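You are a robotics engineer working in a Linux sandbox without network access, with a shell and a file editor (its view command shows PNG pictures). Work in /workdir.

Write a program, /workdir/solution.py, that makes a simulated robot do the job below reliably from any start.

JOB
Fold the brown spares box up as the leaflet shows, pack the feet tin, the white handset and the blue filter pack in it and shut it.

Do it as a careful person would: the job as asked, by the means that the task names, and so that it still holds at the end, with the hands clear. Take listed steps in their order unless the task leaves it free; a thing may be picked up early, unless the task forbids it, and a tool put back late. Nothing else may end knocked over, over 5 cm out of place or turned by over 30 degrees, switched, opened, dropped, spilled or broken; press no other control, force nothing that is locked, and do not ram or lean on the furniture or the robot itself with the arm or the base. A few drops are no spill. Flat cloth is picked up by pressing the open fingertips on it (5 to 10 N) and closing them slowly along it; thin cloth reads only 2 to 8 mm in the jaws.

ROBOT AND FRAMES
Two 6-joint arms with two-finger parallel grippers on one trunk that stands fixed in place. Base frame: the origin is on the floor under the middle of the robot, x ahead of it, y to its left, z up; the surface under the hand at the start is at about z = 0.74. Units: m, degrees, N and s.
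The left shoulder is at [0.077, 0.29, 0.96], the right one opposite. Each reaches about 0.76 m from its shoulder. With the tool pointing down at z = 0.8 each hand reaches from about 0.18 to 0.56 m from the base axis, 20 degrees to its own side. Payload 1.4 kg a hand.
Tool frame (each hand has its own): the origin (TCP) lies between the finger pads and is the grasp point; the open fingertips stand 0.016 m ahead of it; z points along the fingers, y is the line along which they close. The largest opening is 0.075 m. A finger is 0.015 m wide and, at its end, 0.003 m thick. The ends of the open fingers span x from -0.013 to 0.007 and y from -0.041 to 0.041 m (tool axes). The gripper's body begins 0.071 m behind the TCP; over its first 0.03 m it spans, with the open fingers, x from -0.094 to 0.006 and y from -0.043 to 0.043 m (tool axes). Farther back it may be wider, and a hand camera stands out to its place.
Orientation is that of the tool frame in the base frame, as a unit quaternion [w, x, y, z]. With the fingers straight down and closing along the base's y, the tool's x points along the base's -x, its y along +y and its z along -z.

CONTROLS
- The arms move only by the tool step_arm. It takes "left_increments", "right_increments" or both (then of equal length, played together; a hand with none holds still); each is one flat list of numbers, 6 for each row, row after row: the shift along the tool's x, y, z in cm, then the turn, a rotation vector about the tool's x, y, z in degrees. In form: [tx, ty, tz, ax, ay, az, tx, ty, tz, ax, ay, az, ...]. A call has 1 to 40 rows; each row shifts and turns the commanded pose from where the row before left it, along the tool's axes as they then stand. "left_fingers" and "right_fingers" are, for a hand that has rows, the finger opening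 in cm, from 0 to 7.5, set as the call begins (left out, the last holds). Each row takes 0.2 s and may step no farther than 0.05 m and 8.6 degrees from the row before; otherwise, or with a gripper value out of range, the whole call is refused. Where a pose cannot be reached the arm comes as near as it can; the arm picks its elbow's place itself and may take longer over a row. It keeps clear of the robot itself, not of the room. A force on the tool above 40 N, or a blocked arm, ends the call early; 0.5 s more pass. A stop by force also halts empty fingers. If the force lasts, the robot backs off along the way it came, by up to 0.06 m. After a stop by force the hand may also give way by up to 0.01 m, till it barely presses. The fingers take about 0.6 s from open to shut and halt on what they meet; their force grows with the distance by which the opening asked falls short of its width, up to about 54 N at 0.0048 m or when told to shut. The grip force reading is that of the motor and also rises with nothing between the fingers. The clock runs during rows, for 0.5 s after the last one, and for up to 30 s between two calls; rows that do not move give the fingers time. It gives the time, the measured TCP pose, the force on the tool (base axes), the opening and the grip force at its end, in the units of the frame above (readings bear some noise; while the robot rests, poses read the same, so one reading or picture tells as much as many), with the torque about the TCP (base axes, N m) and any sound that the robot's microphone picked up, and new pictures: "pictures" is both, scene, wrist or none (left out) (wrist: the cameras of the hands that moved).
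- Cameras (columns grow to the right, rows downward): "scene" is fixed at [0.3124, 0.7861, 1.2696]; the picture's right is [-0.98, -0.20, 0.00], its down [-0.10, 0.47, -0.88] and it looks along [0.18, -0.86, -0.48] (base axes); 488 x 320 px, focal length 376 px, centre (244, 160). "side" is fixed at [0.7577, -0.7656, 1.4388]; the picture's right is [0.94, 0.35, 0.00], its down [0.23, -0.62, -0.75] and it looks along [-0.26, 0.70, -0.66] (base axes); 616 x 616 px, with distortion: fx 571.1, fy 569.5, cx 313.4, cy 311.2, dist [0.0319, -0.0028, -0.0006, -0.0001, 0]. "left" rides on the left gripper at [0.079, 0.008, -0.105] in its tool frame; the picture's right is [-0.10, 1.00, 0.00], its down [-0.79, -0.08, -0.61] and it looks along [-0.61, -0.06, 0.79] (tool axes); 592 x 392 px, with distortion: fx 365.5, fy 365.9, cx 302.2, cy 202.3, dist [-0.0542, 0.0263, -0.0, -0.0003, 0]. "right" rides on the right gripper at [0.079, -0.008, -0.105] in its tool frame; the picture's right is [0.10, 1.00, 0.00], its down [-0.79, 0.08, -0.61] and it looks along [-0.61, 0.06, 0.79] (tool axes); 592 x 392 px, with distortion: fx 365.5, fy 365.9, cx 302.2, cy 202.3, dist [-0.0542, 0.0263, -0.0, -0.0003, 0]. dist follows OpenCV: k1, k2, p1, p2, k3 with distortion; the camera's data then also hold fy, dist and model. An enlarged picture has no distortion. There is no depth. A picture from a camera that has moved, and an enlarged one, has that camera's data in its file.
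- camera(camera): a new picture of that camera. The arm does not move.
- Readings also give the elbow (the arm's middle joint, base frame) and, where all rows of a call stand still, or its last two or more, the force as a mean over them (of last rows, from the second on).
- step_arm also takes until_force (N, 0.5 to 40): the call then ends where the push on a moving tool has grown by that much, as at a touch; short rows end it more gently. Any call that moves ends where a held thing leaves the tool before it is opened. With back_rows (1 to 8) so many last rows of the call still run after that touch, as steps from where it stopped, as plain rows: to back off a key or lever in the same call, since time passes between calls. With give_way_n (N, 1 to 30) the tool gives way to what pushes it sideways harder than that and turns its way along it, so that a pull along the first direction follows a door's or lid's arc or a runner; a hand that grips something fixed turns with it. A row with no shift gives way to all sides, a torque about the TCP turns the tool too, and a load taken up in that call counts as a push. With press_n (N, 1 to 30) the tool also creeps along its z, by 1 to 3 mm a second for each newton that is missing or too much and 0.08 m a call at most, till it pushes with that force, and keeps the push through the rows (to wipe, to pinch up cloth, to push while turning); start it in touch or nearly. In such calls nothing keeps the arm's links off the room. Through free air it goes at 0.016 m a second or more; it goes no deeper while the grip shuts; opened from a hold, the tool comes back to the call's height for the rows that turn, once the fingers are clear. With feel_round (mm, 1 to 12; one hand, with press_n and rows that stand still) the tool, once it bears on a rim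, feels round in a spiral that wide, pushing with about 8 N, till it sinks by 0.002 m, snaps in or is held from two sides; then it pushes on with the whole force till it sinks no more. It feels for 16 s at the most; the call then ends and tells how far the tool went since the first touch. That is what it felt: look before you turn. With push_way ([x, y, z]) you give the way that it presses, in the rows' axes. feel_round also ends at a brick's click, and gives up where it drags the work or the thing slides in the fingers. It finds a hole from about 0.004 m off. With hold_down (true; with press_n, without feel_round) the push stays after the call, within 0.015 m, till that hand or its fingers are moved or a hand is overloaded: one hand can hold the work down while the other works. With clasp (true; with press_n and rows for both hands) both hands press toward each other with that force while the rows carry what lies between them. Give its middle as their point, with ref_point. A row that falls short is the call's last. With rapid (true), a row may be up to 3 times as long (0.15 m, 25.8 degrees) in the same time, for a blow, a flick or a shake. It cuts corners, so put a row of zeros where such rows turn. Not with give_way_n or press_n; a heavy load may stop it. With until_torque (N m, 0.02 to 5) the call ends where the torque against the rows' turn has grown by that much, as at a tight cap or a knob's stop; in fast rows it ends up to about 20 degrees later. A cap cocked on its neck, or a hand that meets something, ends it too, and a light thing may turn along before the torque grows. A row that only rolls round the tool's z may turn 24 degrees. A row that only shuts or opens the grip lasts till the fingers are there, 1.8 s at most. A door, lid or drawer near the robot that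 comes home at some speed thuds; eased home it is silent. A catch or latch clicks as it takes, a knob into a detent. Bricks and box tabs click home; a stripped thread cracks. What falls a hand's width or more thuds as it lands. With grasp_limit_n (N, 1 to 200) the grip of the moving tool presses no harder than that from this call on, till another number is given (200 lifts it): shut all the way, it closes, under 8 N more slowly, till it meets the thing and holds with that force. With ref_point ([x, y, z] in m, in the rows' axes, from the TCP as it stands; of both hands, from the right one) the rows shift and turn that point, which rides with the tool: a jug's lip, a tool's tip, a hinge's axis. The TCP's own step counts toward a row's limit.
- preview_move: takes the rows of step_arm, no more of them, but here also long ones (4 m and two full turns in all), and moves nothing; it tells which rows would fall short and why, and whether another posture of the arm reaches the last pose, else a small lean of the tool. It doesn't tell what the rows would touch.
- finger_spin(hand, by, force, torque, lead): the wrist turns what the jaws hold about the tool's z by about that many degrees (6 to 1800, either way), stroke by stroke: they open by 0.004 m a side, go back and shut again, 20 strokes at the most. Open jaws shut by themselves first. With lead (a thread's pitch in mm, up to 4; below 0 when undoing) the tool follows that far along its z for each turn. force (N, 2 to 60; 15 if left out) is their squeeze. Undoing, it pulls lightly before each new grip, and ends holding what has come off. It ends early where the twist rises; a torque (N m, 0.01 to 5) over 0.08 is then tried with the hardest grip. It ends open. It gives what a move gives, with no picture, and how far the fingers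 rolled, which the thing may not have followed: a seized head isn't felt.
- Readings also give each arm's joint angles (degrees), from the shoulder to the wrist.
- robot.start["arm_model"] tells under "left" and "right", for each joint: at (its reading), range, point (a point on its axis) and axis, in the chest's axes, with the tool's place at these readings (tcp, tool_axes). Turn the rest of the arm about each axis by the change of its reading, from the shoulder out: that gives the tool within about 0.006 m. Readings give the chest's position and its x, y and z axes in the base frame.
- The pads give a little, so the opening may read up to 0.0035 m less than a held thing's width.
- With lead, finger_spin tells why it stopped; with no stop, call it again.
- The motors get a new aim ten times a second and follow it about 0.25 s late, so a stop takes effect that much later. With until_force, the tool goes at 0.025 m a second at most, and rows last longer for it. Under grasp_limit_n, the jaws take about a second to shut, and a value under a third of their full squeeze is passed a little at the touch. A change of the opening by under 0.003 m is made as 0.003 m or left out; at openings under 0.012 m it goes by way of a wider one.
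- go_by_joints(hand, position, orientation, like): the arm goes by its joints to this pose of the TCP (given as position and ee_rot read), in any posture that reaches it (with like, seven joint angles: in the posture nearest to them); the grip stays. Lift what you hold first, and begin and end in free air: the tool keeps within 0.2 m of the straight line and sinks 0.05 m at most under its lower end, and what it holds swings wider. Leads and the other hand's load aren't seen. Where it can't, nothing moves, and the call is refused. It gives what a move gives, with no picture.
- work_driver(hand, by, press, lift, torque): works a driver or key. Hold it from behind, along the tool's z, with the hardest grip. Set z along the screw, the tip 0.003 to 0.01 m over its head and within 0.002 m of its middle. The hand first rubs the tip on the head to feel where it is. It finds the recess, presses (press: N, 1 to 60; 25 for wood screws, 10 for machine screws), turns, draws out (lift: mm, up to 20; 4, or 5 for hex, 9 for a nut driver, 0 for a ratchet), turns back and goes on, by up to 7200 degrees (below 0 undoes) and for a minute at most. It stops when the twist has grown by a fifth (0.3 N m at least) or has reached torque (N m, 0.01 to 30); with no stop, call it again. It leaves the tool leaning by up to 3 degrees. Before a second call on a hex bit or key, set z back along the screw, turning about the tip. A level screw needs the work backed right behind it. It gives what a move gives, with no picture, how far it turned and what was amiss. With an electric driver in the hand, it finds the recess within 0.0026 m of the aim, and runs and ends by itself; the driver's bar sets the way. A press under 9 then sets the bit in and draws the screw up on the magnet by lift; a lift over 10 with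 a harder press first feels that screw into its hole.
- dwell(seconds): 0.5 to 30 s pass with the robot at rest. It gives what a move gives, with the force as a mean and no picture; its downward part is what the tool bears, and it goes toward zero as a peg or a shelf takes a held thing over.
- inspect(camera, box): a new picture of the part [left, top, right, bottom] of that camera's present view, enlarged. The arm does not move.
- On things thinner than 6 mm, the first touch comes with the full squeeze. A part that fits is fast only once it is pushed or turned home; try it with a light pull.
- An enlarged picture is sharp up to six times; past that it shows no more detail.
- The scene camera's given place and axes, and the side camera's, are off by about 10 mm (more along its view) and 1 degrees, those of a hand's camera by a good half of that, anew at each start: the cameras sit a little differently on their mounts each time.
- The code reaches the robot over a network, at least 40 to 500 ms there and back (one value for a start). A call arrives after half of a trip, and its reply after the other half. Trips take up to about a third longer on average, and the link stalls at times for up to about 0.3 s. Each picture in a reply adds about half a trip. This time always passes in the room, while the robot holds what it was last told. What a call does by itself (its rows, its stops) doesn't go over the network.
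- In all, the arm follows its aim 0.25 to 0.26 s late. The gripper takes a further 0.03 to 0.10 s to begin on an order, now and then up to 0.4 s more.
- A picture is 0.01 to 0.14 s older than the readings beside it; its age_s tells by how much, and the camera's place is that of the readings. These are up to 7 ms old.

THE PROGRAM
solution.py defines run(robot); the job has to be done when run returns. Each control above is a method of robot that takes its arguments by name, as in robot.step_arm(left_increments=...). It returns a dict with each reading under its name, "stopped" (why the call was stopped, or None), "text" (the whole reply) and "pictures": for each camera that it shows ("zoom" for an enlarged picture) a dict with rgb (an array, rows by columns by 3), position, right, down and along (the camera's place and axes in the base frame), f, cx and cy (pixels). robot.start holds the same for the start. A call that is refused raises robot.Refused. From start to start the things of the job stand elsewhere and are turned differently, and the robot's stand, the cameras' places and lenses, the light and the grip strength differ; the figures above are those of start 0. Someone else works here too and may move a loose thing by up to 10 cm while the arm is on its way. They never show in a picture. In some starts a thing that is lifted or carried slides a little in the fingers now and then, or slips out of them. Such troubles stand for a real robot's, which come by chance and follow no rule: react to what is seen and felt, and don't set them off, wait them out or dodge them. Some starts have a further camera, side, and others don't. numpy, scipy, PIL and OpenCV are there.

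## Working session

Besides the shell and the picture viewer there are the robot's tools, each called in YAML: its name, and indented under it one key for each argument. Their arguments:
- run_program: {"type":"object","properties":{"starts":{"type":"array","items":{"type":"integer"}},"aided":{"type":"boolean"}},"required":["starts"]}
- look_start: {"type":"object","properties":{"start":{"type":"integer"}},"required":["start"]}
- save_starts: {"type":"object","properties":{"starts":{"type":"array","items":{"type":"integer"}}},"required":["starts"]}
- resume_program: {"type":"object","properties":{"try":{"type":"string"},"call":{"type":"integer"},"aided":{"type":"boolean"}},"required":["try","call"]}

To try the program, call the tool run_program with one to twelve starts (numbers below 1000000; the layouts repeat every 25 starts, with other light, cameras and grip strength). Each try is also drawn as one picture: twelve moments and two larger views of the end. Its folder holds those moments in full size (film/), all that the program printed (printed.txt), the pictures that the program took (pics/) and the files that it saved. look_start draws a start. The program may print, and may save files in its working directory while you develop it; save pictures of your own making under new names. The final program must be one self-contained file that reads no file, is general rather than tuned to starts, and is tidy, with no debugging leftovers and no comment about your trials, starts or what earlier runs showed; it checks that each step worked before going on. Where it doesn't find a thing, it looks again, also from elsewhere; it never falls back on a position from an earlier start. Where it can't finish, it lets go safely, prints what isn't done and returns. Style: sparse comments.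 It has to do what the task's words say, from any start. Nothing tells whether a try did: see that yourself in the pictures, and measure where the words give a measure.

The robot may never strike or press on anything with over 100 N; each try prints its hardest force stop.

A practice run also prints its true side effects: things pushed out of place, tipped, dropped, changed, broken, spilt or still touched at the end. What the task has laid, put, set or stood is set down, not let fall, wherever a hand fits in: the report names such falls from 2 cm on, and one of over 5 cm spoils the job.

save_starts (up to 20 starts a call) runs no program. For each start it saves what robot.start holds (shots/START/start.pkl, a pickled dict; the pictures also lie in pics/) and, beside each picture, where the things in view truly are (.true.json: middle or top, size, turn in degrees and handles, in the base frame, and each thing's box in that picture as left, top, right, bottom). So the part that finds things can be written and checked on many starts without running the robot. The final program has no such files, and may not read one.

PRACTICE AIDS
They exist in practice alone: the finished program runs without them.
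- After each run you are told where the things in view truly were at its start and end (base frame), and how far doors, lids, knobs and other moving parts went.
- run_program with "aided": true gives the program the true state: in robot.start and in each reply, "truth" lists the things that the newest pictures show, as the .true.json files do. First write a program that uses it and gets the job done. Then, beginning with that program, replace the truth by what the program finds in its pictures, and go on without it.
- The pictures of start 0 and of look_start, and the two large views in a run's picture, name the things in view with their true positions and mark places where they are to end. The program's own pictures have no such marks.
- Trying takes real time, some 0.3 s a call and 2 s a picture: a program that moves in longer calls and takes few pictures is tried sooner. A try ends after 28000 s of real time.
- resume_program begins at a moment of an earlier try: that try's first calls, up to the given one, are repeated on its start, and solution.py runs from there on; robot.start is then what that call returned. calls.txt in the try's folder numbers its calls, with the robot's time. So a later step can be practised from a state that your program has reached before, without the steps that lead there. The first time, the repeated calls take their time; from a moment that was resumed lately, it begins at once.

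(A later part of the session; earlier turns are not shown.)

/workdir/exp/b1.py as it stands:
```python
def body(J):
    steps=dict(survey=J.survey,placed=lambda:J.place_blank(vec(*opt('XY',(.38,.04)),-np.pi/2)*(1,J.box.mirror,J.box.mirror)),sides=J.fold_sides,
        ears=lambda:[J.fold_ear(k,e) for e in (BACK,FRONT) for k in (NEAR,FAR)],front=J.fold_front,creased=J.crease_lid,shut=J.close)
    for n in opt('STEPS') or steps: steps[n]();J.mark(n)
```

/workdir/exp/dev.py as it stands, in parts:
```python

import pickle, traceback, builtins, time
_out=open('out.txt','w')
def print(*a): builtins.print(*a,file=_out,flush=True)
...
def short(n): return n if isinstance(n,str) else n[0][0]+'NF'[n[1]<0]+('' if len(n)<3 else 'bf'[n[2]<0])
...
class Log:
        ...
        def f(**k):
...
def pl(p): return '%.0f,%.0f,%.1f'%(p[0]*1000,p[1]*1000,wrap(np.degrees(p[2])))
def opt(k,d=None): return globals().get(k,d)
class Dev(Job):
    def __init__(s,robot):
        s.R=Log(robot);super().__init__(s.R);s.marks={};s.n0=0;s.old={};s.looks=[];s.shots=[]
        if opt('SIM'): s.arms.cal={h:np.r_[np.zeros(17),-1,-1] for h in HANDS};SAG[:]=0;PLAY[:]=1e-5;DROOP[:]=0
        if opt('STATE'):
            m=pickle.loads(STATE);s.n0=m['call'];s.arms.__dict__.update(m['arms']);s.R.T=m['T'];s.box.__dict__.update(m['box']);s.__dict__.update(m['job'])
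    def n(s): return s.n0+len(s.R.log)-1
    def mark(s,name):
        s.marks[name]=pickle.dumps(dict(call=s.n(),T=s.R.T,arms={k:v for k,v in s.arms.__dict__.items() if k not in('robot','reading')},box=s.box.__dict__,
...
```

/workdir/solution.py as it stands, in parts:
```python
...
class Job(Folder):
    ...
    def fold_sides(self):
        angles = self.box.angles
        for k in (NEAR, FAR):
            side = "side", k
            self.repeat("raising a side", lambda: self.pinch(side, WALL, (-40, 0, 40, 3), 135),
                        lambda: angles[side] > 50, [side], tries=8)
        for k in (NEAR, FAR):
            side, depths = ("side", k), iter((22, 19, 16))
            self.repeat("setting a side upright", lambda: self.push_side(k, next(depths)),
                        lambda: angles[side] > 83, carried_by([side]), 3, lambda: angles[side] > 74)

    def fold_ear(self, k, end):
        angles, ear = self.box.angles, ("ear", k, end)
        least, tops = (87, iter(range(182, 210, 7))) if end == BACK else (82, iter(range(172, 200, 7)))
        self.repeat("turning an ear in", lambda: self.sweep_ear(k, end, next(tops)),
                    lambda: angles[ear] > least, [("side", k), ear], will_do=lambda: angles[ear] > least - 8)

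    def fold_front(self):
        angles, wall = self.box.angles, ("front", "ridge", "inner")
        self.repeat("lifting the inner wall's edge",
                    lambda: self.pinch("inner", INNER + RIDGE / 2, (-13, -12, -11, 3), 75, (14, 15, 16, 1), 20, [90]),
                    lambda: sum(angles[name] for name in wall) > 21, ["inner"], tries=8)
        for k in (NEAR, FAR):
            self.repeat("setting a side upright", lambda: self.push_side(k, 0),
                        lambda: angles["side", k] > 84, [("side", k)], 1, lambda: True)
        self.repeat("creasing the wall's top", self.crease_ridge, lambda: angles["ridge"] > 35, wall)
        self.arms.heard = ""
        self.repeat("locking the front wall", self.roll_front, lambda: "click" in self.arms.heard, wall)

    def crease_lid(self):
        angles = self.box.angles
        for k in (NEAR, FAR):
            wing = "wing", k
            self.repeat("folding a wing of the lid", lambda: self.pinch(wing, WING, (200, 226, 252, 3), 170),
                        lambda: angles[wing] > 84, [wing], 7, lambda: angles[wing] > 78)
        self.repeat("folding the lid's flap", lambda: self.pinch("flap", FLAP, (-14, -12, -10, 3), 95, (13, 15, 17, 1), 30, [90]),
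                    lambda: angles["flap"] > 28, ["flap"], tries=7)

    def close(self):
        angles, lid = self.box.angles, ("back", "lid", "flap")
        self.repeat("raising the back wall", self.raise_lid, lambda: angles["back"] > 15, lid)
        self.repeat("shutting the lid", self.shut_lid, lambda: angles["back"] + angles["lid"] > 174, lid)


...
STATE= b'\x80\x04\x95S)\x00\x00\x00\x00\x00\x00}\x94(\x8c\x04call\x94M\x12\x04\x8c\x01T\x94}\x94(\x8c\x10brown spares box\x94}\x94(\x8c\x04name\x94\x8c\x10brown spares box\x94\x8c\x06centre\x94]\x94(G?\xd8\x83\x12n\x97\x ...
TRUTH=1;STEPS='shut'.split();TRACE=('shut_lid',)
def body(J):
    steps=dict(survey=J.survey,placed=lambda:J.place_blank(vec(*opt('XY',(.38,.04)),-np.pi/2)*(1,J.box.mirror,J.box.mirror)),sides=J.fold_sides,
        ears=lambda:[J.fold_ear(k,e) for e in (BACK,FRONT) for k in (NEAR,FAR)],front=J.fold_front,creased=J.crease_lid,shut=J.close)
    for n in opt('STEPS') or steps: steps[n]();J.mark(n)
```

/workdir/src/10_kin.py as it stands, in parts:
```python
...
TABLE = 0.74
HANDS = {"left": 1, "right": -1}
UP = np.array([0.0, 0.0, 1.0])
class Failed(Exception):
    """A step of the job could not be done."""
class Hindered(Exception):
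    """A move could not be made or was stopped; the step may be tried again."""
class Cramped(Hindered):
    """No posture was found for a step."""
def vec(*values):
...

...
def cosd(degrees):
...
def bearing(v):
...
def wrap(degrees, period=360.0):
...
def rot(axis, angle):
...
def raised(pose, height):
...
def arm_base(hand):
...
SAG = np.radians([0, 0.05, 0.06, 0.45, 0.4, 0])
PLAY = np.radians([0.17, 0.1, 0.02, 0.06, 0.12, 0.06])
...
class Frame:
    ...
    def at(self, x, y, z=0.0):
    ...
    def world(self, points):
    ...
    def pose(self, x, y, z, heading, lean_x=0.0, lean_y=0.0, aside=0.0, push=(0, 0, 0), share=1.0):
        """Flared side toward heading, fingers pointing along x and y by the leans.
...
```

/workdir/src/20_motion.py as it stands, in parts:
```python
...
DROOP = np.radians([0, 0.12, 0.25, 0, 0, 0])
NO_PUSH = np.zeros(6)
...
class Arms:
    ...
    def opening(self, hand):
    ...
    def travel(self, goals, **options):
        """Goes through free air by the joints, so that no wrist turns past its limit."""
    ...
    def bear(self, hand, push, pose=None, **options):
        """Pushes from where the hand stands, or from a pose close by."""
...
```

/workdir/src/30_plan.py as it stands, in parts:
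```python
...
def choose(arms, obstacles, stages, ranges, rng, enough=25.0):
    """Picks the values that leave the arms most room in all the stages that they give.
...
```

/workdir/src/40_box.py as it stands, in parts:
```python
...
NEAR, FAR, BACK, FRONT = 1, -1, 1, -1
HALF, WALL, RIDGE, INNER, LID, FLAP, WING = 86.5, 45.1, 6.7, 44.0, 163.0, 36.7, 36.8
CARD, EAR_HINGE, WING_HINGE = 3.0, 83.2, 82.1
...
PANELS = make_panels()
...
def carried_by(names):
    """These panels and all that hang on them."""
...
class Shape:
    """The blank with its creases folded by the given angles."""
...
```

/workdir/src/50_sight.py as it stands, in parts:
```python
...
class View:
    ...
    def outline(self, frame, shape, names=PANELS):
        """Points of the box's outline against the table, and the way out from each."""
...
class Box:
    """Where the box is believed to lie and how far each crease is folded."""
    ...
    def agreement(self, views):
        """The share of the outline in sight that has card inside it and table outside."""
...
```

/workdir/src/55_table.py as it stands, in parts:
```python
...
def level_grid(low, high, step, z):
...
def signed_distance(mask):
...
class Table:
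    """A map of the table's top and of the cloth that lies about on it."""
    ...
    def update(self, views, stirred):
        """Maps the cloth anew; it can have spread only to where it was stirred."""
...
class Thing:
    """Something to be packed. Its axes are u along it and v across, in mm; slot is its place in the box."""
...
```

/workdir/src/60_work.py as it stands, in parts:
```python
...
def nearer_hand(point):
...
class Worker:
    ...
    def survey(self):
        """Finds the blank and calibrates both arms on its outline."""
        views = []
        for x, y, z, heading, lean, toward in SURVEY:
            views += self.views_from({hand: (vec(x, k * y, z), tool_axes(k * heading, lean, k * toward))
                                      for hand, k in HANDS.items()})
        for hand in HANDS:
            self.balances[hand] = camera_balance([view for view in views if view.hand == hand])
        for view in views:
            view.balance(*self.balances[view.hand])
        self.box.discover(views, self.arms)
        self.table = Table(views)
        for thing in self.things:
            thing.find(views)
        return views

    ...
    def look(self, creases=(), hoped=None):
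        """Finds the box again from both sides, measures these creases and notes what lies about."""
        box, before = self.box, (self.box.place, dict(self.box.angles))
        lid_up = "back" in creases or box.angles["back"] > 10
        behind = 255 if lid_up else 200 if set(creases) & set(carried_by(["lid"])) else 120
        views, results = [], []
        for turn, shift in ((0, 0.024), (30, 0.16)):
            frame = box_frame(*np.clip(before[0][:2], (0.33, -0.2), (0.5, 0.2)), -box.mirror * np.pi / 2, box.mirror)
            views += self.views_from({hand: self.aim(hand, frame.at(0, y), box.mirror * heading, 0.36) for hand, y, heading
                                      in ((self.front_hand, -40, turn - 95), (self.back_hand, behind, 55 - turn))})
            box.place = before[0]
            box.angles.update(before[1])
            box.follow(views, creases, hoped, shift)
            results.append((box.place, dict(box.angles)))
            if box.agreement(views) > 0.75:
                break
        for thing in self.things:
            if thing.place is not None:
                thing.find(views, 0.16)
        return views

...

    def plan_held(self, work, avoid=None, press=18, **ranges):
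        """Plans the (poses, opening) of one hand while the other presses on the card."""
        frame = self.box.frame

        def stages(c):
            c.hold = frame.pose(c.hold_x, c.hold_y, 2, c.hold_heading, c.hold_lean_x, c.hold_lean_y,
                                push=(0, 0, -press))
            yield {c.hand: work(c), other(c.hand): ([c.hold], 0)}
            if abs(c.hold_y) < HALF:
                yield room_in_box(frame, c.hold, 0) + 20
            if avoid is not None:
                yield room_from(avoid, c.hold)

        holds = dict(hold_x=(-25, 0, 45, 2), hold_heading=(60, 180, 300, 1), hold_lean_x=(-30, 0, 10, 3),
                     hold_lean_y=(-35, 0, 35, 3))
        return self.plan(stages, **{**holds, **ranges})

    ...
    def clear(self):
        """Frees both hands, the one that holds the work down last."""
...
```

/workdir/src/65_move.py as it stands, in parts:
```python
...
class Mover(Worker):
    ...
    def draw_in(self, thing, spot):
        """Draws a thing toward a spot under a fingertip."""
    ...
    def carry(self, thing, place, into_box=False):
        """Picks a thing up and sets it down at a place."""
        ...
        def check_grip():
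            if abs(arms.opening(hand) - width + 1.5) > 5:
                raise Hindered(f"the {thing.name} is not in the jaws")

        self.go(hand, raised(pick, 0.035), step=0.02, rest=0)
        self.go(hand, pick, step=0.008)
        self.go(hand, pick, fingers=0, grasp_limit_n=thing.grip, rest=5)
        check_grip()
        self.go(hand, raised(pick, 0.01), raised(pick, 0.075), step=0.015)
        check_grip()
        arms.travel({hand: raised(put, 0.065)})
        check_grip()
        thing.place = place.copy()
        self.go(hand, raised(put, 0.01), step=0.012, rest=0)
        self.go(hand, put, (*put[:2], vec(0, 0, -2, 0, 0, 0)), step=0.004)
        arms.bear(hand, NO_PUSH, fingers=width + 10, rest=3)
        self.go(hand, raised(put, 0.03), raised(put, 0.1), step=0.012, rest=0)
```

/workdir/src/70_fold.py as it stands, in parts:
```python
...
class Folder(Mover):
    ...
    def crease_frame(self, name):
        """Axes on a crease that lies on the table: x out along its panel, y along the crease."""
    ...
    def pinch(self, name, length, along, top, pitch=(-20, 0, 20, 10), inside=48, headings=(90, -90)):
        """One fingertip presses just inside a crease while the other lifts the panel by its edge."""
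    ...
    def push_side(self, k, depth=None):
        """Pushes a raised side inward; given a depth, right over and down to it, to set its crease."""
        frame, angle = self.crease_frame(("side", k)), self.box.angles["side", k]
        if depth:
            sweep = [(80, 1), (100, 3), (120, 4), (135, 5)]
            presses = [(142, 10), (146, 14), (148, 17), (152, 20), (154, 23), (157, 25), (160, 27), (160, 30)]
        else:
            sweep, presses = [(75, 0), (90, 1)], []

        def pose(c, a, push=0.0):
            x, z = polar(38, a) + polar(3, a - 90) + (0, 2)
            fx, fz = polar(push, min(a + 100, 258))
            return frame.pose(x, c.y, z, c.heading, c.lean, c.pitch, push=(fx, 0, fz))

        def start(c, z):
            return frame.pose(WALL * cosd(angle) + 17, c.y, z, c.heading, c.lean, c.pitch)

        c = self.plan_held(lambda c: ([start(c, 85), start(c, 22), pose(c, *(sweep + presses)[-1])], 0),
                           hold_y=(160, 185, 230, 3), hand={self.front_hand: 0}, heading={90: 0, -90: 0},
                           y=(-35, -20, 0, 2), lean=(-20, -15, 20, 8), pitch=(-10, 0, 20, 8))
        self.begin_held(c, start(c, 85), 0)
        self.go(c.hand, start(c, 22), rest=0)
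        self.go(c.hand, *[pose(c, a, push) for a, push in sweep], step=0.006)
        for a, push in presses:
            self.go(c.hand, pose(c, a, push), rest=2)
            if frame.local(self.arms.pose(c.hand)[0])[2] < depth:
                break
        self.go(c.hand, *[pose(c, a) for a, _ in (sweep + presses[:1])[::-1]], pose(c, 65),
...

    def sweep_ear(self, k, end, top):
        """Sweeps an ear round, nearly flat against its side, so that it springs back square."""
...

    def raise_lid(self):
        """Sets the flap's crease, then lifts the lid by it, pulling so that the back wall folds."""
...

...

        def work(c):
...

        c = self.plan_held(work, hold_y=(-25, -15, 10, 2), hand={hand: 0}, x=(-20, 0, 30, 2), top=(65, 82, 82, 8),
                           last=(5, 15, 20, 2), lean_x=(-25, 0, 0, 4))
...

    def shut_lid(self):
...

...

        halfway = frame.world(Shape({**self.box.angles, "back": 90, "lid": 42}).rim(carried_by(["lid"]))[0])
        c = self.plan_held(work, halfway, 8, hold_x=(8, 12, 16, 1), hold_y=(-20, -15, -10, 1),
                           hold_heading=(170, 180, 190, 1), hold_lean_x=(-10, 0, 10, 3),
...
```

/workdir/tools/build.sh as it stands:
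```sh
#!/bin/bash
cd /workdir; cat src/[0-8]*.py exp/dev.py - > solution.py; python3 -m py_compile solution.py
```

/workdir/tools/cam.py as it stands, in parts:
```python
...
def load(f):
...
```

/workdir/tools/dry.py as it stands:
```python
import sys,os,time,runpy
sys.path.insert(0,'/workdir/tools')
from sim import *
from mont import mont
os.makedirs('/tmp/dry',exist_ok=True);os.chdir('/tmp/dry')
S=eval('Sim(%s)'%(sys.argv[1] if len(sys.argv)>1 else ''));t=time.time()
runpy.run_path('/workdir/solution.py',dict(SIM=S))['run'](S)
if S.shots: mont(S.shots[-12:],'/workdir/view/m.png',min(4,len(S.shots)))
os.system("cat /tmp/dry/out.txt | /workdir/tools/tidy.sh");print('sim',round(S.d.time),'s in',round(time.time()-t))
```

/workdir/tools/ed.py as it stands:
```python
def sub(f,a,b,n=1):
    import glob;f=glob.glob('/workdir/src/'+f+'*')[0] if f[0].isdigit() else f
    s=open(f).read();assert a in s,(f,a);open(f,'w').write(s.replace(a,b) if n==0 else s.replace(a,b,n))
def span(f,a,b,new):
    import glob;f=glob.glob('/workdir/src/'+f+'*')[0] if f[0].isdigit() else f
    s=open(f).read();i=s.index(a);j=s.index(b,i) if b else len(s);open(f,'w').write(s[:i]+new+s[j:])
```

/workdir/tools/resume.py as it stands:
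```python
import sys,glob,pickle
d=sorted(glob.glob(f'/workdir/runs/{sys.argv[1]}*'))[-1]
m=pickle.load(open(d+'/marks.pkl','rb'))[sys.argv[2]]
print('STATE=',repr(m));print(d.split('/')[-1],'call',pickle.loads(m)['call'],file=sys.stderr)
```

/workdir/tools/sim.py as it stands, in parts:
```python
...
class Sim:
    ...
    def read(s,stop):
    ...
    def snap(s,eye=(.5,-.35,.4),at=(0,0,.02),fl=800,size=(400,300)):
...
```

```bash
cd /workdir && cat > src/75_order.py <<'E'


# ---------------------------------------------------------------- keeping the work in order

class Arranger(Folder):
    """Keeps the box where both hands reach it, with nothing in their way, and repeats steps."""

    def attempt(self, what, step, *values):
        try:
            step(*values)
        except Hindered as why:
            print(f"{what}: {why}")
        self.clear()

    def loose_things(self):
        return [thing for thing in self.things if thing.place is not None and not self.holds(thing)]

    def holds(self, thing):
        return self.box.angles["front"] > 80 and np.abs(self.box.frame.local(thing.outline())[:, :2]).max() < HALF

    def needed(self, places, creases):
        """For each place of the box, the points that it and the fingers at these creases take up."""
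        shape = Shape(self.box.angles)
        local = shape.rim()[0]
        if creases:
            points, outward, _ = shape.rim(carried_by(creases))
            local = np.r_[local, (points + 25 * outward)[points[:, 2] < 30]]
        x, y = local[::4, :2].T / 1000 * [[self.box.mirror], [1]]
        cos, sin = np.cos(places[:, 2:]), np.sin(places[:, 2:])
        return places[:, None, :2] + np.stack([x * sin + y * cos, y * sin - x * cos], -1)

    def drawbacks(self, places, creases, spare=0.0):
        """How badly each place of the box suits the work at these creases; without any, the packing."""
        box, table = self.box, self.table
        x, y, askew = places[:, 0], box.mirror * places[:, 1], wrap(np.degrees(places[:, 2]) + 90 * box.mirror)
        points = self.needed(places, creases)
        cost = ((x - 0.4) / 0.025) ** 2 + ((y - (0.1 if creases else 0.07)) / 0.03) ** 2 + (askew / 3.5) ** 2
        shortfalls = [table.edge + 0.075 - x, 0.004 - table.at(table.off_cloth, points).min(1)]
        if creases and creases[0] in (("side", NEAR), ("wing", NEAR)) and box.angles[creases[0]] < 50:
            brink = self.crease_frame(creases[0]).at((WALL if "side" in creases[0] else WING) * cosd(box.angles[creases[0]]),
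                                                     0 if "side" in creases[0] else 226)
            u, v, _ = box.frame.local(brink) / 1000
            inside = x + box.mirror * u * np.sin(places[:, 2]) + v * np.cos(places[:, 2]) - table.edge
            shortfalls += [0.38 - x, np.minimum(inside + 0.014, 0.026 - inside)]
        cost += ((np.maximum(np.array(shortfalls) + spare, 0) / 0.003) ** 2).sum(0)
        for thing in self.loose_things():
            cost += 3 * (table.at(table.off(thing.outline()), points).min(1) < 0.008 + spare)
        return cost

    def hem(self):
        """Where to pin cloth that lies on the blank, or None."""
        table, shape = self.table, Shape(self.box.angles)
        off_blank = table.off(*[self.box.frame.world(shape.rim([name])[0]) for name in PANELS])
        lying_on = table.points[table.cloth & (off_blank < -0.004)]
        beside = table.points[(table.off_cloth < -0.007) & (off_blank > 0.014)]
        if len(lying_on) > 8 and len(beside):
            return beside[np.argmin((cdist(beside, lying_on) ** 2).mean(1))] + 0.004 * UP

    def settle(self, creases=()):
        """Slides the box to a better place if need be, and takes the things out of its way."""
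        box, table = self.box, self.table
        for _ in range(10):
            pin = self.hem()
            if pin is None:
                places = np.mgrid[0.33:0.47:0.004, 0.02:0.22:0.008, -96:-83:2].reshape(3, -1).T
                places *= (1, box.mirror, np.radians(box.mirror))
            else:
                places = box.place + np.mgrid[-0.05:0.051:0.01, -0.03:0.031:0.01, -0.15:0.16:0.05].reshape(3, -1).T
            best = places[np.argmin(self.drawbacks(places, creases, 0.003 if pin is None else 0.03))]
            way = np.array([box.place, best])
            staying = pin is None and np.subtract(*self.drawbacks(way, creases)) < 4
            taken = np.concatenate(self.needed(way[:1] if staying else way, creases))
            off_way = table.off(taken)
            in_way = [thing for thing in self.loose_things() if table.at(off_way, thing.outline()).min() < 0.005]
            if in_way:
                self.locate(in_way[0])
                whole = np.r_[taken, self.needed(way, ["front", "back"])[1]]
                self.attempt("making room", self.park, in_way[0], whole)
                self.look()
            elif staying:
                return
            else:
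                self.attempt("sliding the box", self.slide, best, pin)
                table.update(self.look(), off_way < 0.02)

    def room_round(self, thing, places, taken):
        """How far a thing would lie from everything else at each of these places."""
        table = self.table
        others = [t.outline() for t in self.things if t is not thing and t.place is not None]
        room = np.minimum.reduce([table.inland, table.off_cloth, table.off(taken, *others)])
        return np.array([table.at(room, thing.outline(place)).min() for place in places])

    def places_near(self, thing, turns):
        """Places round a thing, those first that are near it and within easy reach."""
        moves = np.mgrid[-0.3:0.2:0.012, -0.24:0.25:0.012].reshape(2, -1).T
        reach = np.linalg.norm(thing.place[:2] + moves - arm_base(nearer_hand(thing.place))[:2], axis=1)
        order = np.argsort(np.linalg.norm(moves, axis=1) + 4 * np.maximum(np.abs(reach - 0.36) - 0.11, 0))
        return np.array([(*(thing.place[:2] + move), turn) for move in moves[order] for turn in turns])

    def fetch(self, thing, place, into_box=False):
        """Carries a thing to a place; if it lies too far off to be picked up, draws it nearer."""
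        try:
            self.carry(thing, place, into_box)
        except Cramped:
            places, rim = self.places_near(thing, thing.place[2:]), self.box.rim()
            now = self.room_round(thing, [thing.place], rim)[0]
            for t in (1.0, 0.8, 0.6, 0.4, 0.2):
                room = self.room_round(thing, thing.place + t * (places - thing.place), rim)
                places = places[room > min(now - 0.004 + 0.03 * t, 0.02 * t)]
            if not len(places) or self.holds(thing):
                raise
            self.draw_in(thing, places[0])

    def park(self, thing, taken):
        places = self.places_near(thing, (thing.place[2], 0))
        places = places[self.room_round(thing, places, taken) > 0.02]
        if not len(places):
            raise Hindered(f"there is no free place for the {thing.name}")
        self.fetch(thing, places[0])

    def repeat(self, what, step, done, creases, tries=4, will_do=None, hoped=None):
        """Does a step and looks, until it is done."""
        for _ in range(tries):
            if done():
                return
            self.settle(creases)
            self.attempt(what, step)
            self.look(creases, hoped)
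        if not (will_do or done)():
            raise Failed(what)
E
cat > src/80_job.py <<'E'


# ---------------------------------------------------------------- the job

class Job(Arranger):
    def fold_sides(self):
        angles = self.box.angles
        for k in (FAR, NEAR):
            side = "side", k
            self.repeat("raising a side", lambda: self.pinch(side, WALL, (-40, 0, 40, 3), 135),
                        lambda: angles[side] > 50, [side], 8)
        for k in (FAR, NEAR):
            side, depths = ("side", k), iter((20, 17, 15))
            self.repeat("setting a side upright", lambda: self.push_side(k, next(depths)),
                        lambda: angles[side] > 82, carried_by([side]), 3, lambda: angles[side] > 72)

    def fold_ear(self, k, end):
        angles, ear = self.box.angles, ("ear", k, end)
        least, tops = (87, iter(range(182, 210, 7))) if end == BACK else (82, iter(range(172, 200, 7)))
        self.repeat("turning an ear in", lambda: self.sweep_ear(k, end, next(tops)), lambda: angles[ear] > least,
                    [("side", k), ear], 4, lambda: angles[ear] > least - 8, (80, 90))

    def fold_ears(self):
        for end in (BACK, FRONT):
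            for k in (NEAR, FAR):
                self.fold_ear(k, end)

    def fold_front(self):
        angles, wall = self.box.angles, ["front", "ridge", "inner"]

        def turned():
            return sum(angles[name] for name in wall)

        self.repeat("lifting the inner wall's edge",
                    lambda: self.pinch("inner", INNER + RIDGE / 2, (-13, -12, -11, 3), 75, (14, 15, 16, 1), 20, [90]),
                    lambda: turned() > 21, ["inner"], 8, lambda: turned() > 14)
        for k in (NEAR, FAR):
            self.repeat("setting a side upright", lambda: self.push_side(k),
                        lambda: angles["side", k] > 84, [("side", k)], 1, lambda: True)
        self.repeat("creasing the front wall's top", self.crease_ridge, lambda: turned() > 70, wall[:2], hoped=(22, 46))
        self.repeat("locking the front wall", self.roll_front, lambda: angles["front"] > 78, wall, hoped=(90, 90, 90))
        angles.update(dict.fromkeys(wall + [(name, k, *end) for k in (NEAR, FAR) for name, *end in (["side"], ["ear", FRONT])], 89.5))

    def crease_lid(self):
        angles = self.box.angles
        for k in (FAR, NEAR):
            wing = "wing", k
            self.repeat("folding a wing of the lid", lambda: self.pinch(wing, WING, (200, 226, 252, 3), 170),
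                        lambda: angles[wing] > 84, [wing], 8, lambda: angles[wing] > 76)
        self.repeat("folding the lid's flap", lambda: self.pinch("flap", FLAP, (-20, 0, 20, 3), 95, inside=30),
                    lambda: angles["flap"] > 26, ["flap"], 7, lambda: angles["flap"] > 18)

    def pack(self, thing):
        for _ in range(9):
            self.locate(thing)
            frame = self.box.frame
            slot = np.r_[frame.at(*thing.slot[:2])[:2], bearing(frame.axes[:, 0]) + thing.slot[2]]
            if self.holds(thing) and np.hypot(*(thing.place - slot)[:2]) < 0.012:
                return
            self.attempt(f"packing the {thing.name}", self.fetch, thing, slot, True)
            self.look()
        if not self.holds(thing):
            raise Failed(f"packing the {thing.name}")

    def pack_all(self):
        for thing in self.things:
            self.settle()
            self.pack(thing)

    def close(self):
        angles, lid = self.box.angles, ["back", "lid", "flap"]
        self.repeat("raising the back wall", self.raise_lid, lambda: angles["back"] > 15, lid, hoped=(25, 0, 52))
        self.repeat("shutting the lid", self.shut_lid, lambda: angles["back"] + angles["lid"] > 174, lid, hoped=(89, 91, 88))
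E
python3 - <<'E'
exec(open('/workdir/tools/ed.py').read())
sub('60','c.hold = frame.pose(c.hold_x, c.hold_y, 2, c.hold_heading','c.hold = frame.pose(c.hold_x, c.hold_y, height - 1, c.hold_heading')
sub('60','def plan_held(self, work, avoid=None, press=18, **ranges):','def plan_held(self, work, avoid=None, press=18, height=CARD, **ranges):')
sub('60','''        views, results = [], []
''','''        views = []
''')
sub('60','''            results.append((box.place, dict(box.angles)))
''','')
sub('70','''    def raise_lid(self):''','''    def plan_packed(self, work, avoid=None, press=16, **ranges):
        """Plans work on the lid while the other hand holds the box down by the tin in it."""
        x, y, z = self.box.frame.local(self.tin.frame().at(0, 0, self.tin.size[2] + CARD))
        return self.plan_held(work, avoid, press, z, hold_x=(x - 2, x + 4, x + 10, 1), hold_y=(y - 10, y - 4, y + 2, 1),
                              hand={self.back_hand: 0}, **ranges)

    def raise_lid(self):''')
span('70','        c = self.plan_held(work, hold_y=(-25, -15, 10, 2)','        self.begin_held','''        c = self.plan_packed(work, x=(-20, 0, 30, 2), top=(65, 82, 82, 8), last=(5, 15, 20, 2), lean_x=(-25, 0, 0, 4))
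''')
span('70','        c = self.plan_held(work, halfway','        self.begin_held','''        c = self.plan_packed(work, halfway, 10, hold_heading=(170, 180, 190, 1), hold_lean_x=(-10, 0, 10, 3),
                             hold_lean_y=(35, 43, 48, 1), x=(-10, 0, 30, 3), lean=(-40, -20, -15, 4),
                             lean_x=(-25, 0, 0, 4))
''')
span('65','        self.go(hand, raised(pick, 0.01), raised(pick, 0.075)',None,'''        try:
            self.go(hand, raised(pick, 0.01), raised(pick, 0.075), step=0.015)
            arms.travel({hand: raised(put, 0.065)})
        except Hindered:
            put, place = pick, thing.place
            self.go(hand, raised(put, 0.065), insist=True)
        check_grip()
        thing.place = place.copy()
        self.go(hand, raised(put, 0.01), step=0.012, rest=0, insist=True)
        self.go(hand, put, (*put[:2], vec(0, 0, -2, 0, 0, 0)), step=0.004, insist=True)
        arms.bear(hand, NO_PUSH, fingers=width + 10, rest=3, insist=True)
        self.go(hand, raised(put, 0.03), raised(put, 0.1), step=0.012, rest=0)
''')
D='/workdir/exp/dev.py'
span(D,'class Dev(Job):',None,'''def tp(p): return '-' if p is None else '%.0f,%.0f,%.0f'%(p[0]*1000,p[1]*1000,wrap(p[2]))
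class Dev(Job):
    def __init__(s,robot):
        s.R=Log(robot);super().__init__(s.R);s.marks={};s.n0=0;s.old={};s.looks=[];s.shots=[];s.tf=(vec(0,0,0),vec(0,0,0));s.busy=''
        if opt('SIM'):
            s.arms.cal={h:np.r_[np.zeros(17),-1,-1] for h in HANDS};SAG[:]=0;PLAY[:]=1e-5;DROOP[:]=0
            def find(t,*a): t.place=s.true_thing(t);return True
            Thing.find=find;Box.agreement=lambda *a:1;Table.update=lambda *a:0
        if opt('STATE'):
            m=pickle.loads(zlib.decompress(STATE));s.n0=m['call'];s.arms.__dict__.update(m['arms']);s.R.T=m['T'];s.box.__dict__.update(m['box']);s.__dict__.update(m['job'])
            for t,p in zip(s.things,m['things']): t.place=p
            s.make_table(*m['table'])
    def make_table(s,edge,top,cloth):
        t=s.table=Table.__new__(Table);t.points=level_grid(t.LOW,t.HIGH,t.CELL,TABLE);t.edge=edge
        if top is None: top=t.points[...,0]>edge;cloth=top&False;t.off_cloth=1+0.*top;t.heaps=np.zeros((0,3))
        t.inland=t.CELL*signed_distance(~top);t.cloth=cloth;t.update([],False)
    def n(s): return s.n0+len(s.R.log)-1
    def mark(s,name,say=True):
        s.marks[name]=zlib.compress(pickle.dumps(dict(call=s.n(),T=s.R.T,arms={k:v for k,v in s.arms.__dict__.items() if k not in('robot','reading')},box=s.box.__dict__,
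            things=[t.place for t in s.things],table=(s.table.edge,s.table.inland>0,s.table.cloth),
            job={k:v for k,v in s.__dict__.items() if k not in('R','arms','box','marks','n0','old','looks','shots','things','tin','table')})))
        if say: pickle.dump(s.marks,open('marks.pkl','wb'));print('==',name,s.n())
    def mine(s,p):
        a,b=s.tf;return np.r_[b[:2]+rot(2,b[2]-a[2])[:2,:2]@(p[:2]-a[:2]),p[2]+b[2]-a[2]]
    def true_place(s): return s.mine(s.R.place())
    def true_thing(s,t):
        if t.name in s.R.T: d=s.R.T[t.name];p=s.mine(vec(*d['centre'][:2],np.radians(d['yaw']+90*(not t.round))));return p*(1,1,180/np.pi)
    def changes(s,place,angles,key):
        d={'at':pl(place),**{short(n):str(round(a)) for n,a in angles.items()}};o=s.old.get(key,{});s.old[key]=d
        return ' '.join(f'{k}={v}' for k,v in d.items() if o.get(k,'0')!=v)
    def true(s,key='t'): return s.changes(s.true_place(),s.R.angles(s.box.mirror),key) if s.R.T else ''
    def adopt(s): s.box.place=s.true_place();s.box.angles.update(s.R.angles(s.box.mirror))
    def views_from(s,poses):
        if opt('SIM'): s.arms.travel(poses,fingers=75,rest=2);return []
        V=super().views_from(poses)
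        for v in V: v.n=s.n();s.shots.append(dict(n=s.n(),hand=v.hand,way=v.way,i=len(s.R.log)-1))
        return V
    def say_things(s):
        o=[]
        for t in s.things:
            T=s.true_thing(t);last=s.old.get(t.name)
            if t.place is not None and (last is None or np.hypot(*(t.place-last)[:2])>.008):
                s.old[t.name]=t.place.copy();o.append(t.name.split()[-1][:4]+'='+tp(t.place)+('' if T is None or np.hypot(*(T-t.place)[:2])<.005 else '!'+tp(T)))
        return ' '.join(o)
    def survey(s):
        if opt('SIM'):
            s.box.mirror=1 if np.sin(s.R.place()[2])<0 else -1;s.adopt();s.make_table(opt('EDGE',.2),None,None);[t.find() for t in s.things];return
        V=super().survey()
        if s.R.T: s.tf=(s.R.place(),s.box.place.copy())
        print('found',pl(s.box.place),'agree %.2f'%s.box.agreement(V),pl(s.tf[0]),'edge %.3f'%s.table.edge,s.say_things())
        return V
    def locate(s,t):
        super().locate(t);x=s.say_things()
        if x: print(s.n(),x)
    def attempt(s,what,step,*v):
        s.mark(s.n(),False);s.busy=str(s.n())+' '+(step.__name__ if step.__name__[0]!='<' else what.split()[0])
        if step==s.slide: s.busy+=' '+pl(v[0])+('' if v[1] is None else ' PIN '+tp(v[1]))
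        super().attempt(what,step,*v)
    def look(s,creases=(),hoped=None):
        before=(s.box.place.copy(),dict(s.box.angles));k=len(s.shots)
        if opt('SIM') or opt('TRUTH'): s.box.follow=lambda *a:s.adopt()
        try: V=super().look(creases,hoped)
        finally:
            s.box.__dict__.pop('follow',0)
            s.looks.append(dict(n=s.n(),shots=s.shots[k:],creases=creases,hoped=hoped,before=before,after=(s.box.place.copy(),dict(s.box.angles)),true=(s.true_place(),s.R.angles(s.box.mirror)) if s.R.T else None,fresh=s.R.fresh,cal=dict(s.arms.cal),mirror=s.box.mirror))
        off=''
        if s.R.T:
            d=s.box.place-s.true_place();d[2]=np.radians(wrap(np.degrees(d[2])));A=s.R.angles(s.box.mirror);o=s.old.get('off',{})
            bad={n:a for n,a in A.items() if abs(a-s.box.angles[n])>4};s.old['off']=bad
            off=' '.join([f'!at{pl(d)}']*bool(np.hypot(*d[:2])>.003 or abs(d[2])>.02)+[f'!{short(n)}={a:.0f}' for n,a in bad.items() if abs(a-o.get(n,999))>3 or n in creases])
        g=s.box.agreement(V)
        print(s.busy,'>',s.changes(s.box.place,s.box.angles,'v'),off,s.say_things(),'' if g>.85 and len(V)<3 else 'agree %.2f/%d'%(g,len(V)));s.true()
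        if opt('SIM') and opt('SNAP'): SIM.snap(at=(0,.05,.03),fl=560,size=(330,250))
        return V
    def plan(s,stages,least=-10,**r):
        c=choose(s.arms,s.table.heaps,stages,r,s.rng);f=[x.name for x in traceback.extract_stack() if not x.name.startswith(('plan','<'))][-1]
        if opt('VERBOSE') or c.room<8: print('  plan',f,*[f'{k}={v:.2g}' if isinstance(v,float) and abs(v)<1 else f'{k}={v:.0f}' if isinstance(v,float) else v for k,v in vars(c).items() if isinstance(v,(float,str,int)) and (opt('VERBOSE') or not k.startswith('hold'))])
        if c.room<least: raise Cramped('no room')
        return c
    def go(s,hand,*poses,**k):
        super().go(hand,*poses,**k);f=[x for x in traceback.extract_stack() if x.name in opt('TRACE',())]
        if f: B=s.box.frame;print(' ',s.n(),f[0].name[:5],hand[0],B.local(s.arms.pose(hand)[0]).round(),'w%.0f'%s.arms.opening(hand),np.round(s.arms.reading[hand+'_force']@B.axes),s.true())
def run(robot):
    J=Dev(robot);t=time.process_time()
    try: body(J)
    except Failed as e: print('FAILED',e)
    except Exception: print(''.join(l+'\\n' for l in traceback.format_exc().splitlines() if l.startswith('  File') or not l.startswith(' '))[-400:])
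    finally:
        pickle.dump(J.marks,open('marks.pkl','wb'));pickle.dump(J.R.log,open('log.pkl','wb'));pickle.dump(dict(shots=J.shots,looks=J.looks,balances=J.balances,cal=J.arms.cal,tf=J.tf),open('looks.pkl','wb'));print('end',J.n(),'cpu %.0f'%(time.process_time()-t),J.true('e'))
''')
sub(D,'import pickle,','import zlib, pickle,')
open('/workdir/exp/b1.py','w').write('''def body(J):
    steps=dict(survey=J.survey,sides=J.fold_sides,ears=J.fold_ears,front=J.fold_front,creased=J.crease_lid,packed=J.pack_all,shut=J.close)
    names=list(steps);a,_,b=opt('STEPS','-').partition('-')
    for n in names[names.index(a or 'survey'):names.index(b or ('shut' if _ else a))+1]: steps[n]();J.mark(n)
''')
open('/workdir/tools/resume.py','w').write('''import sys,glob,pickle,zlib
d=sorted(glob.glob(f'/workdir/runs/{sys.argv[1]}*'))[-1];k=sys.argv[2]
m=pickle.load(open(d+'/marks.pkl','rb'))[int(k) if k.isdigit() else k]
print('STATE=',repr(m));print(d.split('/')[-1],'call',pickle.loads(zlib.decompress(m))['call'],file=sys.stderr)
''')
E
(echo ""; cat exp/b1.py) | tools/build.sh; export OMP_NUM_THREADS=1; timeout 550 python3 tools/dry.py "box=(.451,-.047,-158),mu=(.8,.5,1)"
```

```text
== survey 0
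6 tin=399,304,0 hand=643,59,-153 pack=663,-431,-68
 plan carry left lean=-40 tilt=6 0 180 along=5 180 room=3
6 park > at=451,-47,-68.2 hand=535,220,163 
22 park > hand=523,319,163 
41 slide 398,84,-90.0 > at=404,48,-81.6 
53 slide 398,84,-90.0 > at=399,73,-85.9 
65 raising > at=401,73,-86.2 sF=12 
89 raising > at=402,72,-86.3 sF=25 wF=1 
113 raising > sF=32 
137 raising > at=403,72,-86.5 sF=65 
167 raising > at=400,73,-86.0 sN=12 wF=0 
192 raising > at=399,73,-86.0 sN=24 
217 raising > at=397,73,-85.7 sN=34 
242 raising > at=396,73,-85.3 sN=57 
273 setting > at=394,73,-85.2 sF=87 eFf=-1 eFb=-1 
298 setting > at=395,73,-85.3 sN=87 eNf=-1 eNb=-1 
== sides 325
325 turning > at=396,73,-85.0 sN=86 eNb=9 
347 turning > at=396,74,-85.0 sN=77 eNb=99 
369 turning > sF=80 eFb=83 
391 turning > at=396,74,-85.2 eFb=87 
 [415] STOP force limit
turning an ear in: force limit
413 turning > 
425 turning > at=396,74,-85.0 sN=76 eNf=102 
447 turning > sF=79 eFf=78 
469 turning > at=396,74,-85.2 sF=81 eFf=81 
491 turning > at=396,73,-85.2 sF=77 eFf=97 
== ears 513
517 park > tin=399,340,-13 
536 lifting > at=395,77,-85.3 ridge=4 inner=2 
560 lifting > at=395,80,-85.3 ridge=9 
584 lifting > at=394,84,-85.3 inner=5 eNb=98 
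608 lifting > at=394,88,-85.5 inner=8 eFb=86 
632 lifting > at=393,92,-85.6 ridge=10 inner=9 sF=78 eFf=96 
656 lifting > at=393,96,-85.4 ridge=11 inner=10 
680 lifting > at=392,100,-85.6 sN=77 
704 lifting > at=392,104,-85.7 ridge=12 inner=9 eNf=101 
728 setting > inner=10 sN=87 
749 setting > sF=87 
774 park > tin=399,364,-162 
793 crease_ridge > front=38 ridge=53 inner=11 
 heard click, click
837 roll_front > at=392,104,-85.6 front=90 ridge=91 inner=90 sN=89 eNf=90 sF=89 eFf=90 
== front 901
901 folding > at=394,103,-85.3 wF=14 
925 folding > at=393,103,-86.3 ridge=90 wF=27 
949 folding > at=392,102,-87.3 eNb=97 wF=69 
979 folding > at=390,102,-87.7 wF=93 eFb=85 
1009 folding > at=388,101,-88.3 flap=1 wN=13 
1033 folding > wN=29 
1057 folding > at=387,100,-88.3 wN=65 
1087 folding > wN=92 
1117 folding > at=388,96,-88.3 flap=14 
1141 folding > at=388,94,-88.2 flap=29 
== creased 1165
1169 fetch > tin=416,119,23 
1194 fetch > hand=388,49,-179 
 plan carry right lean=40 tilt=6 0 180 along=-4 0 room=8
1221 fetch > at=383,96,-87.2 pack=342,122,96 
== packed 1245
1245 raise_lid > at=380,100,-89.2 back=29 lid=-1 flap=62 wF=92 eFb=88 hand=381,54,-179 
1275 shut_lid > at=380,100,-89.3 back=87 lid=93 flap=85 wN=91 eNb=89 eFb=89 
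== shut 1321
end 1321 cpu 119 at=380,100,-89.3 front=90 ridge=90 inner=90 back=87 lid=93 flap=85 sN=89 wN=91 eNf=90 eNb=89 sF=89 wF=92 eFf=90 eFb=89
sim 1403 s in 119
```

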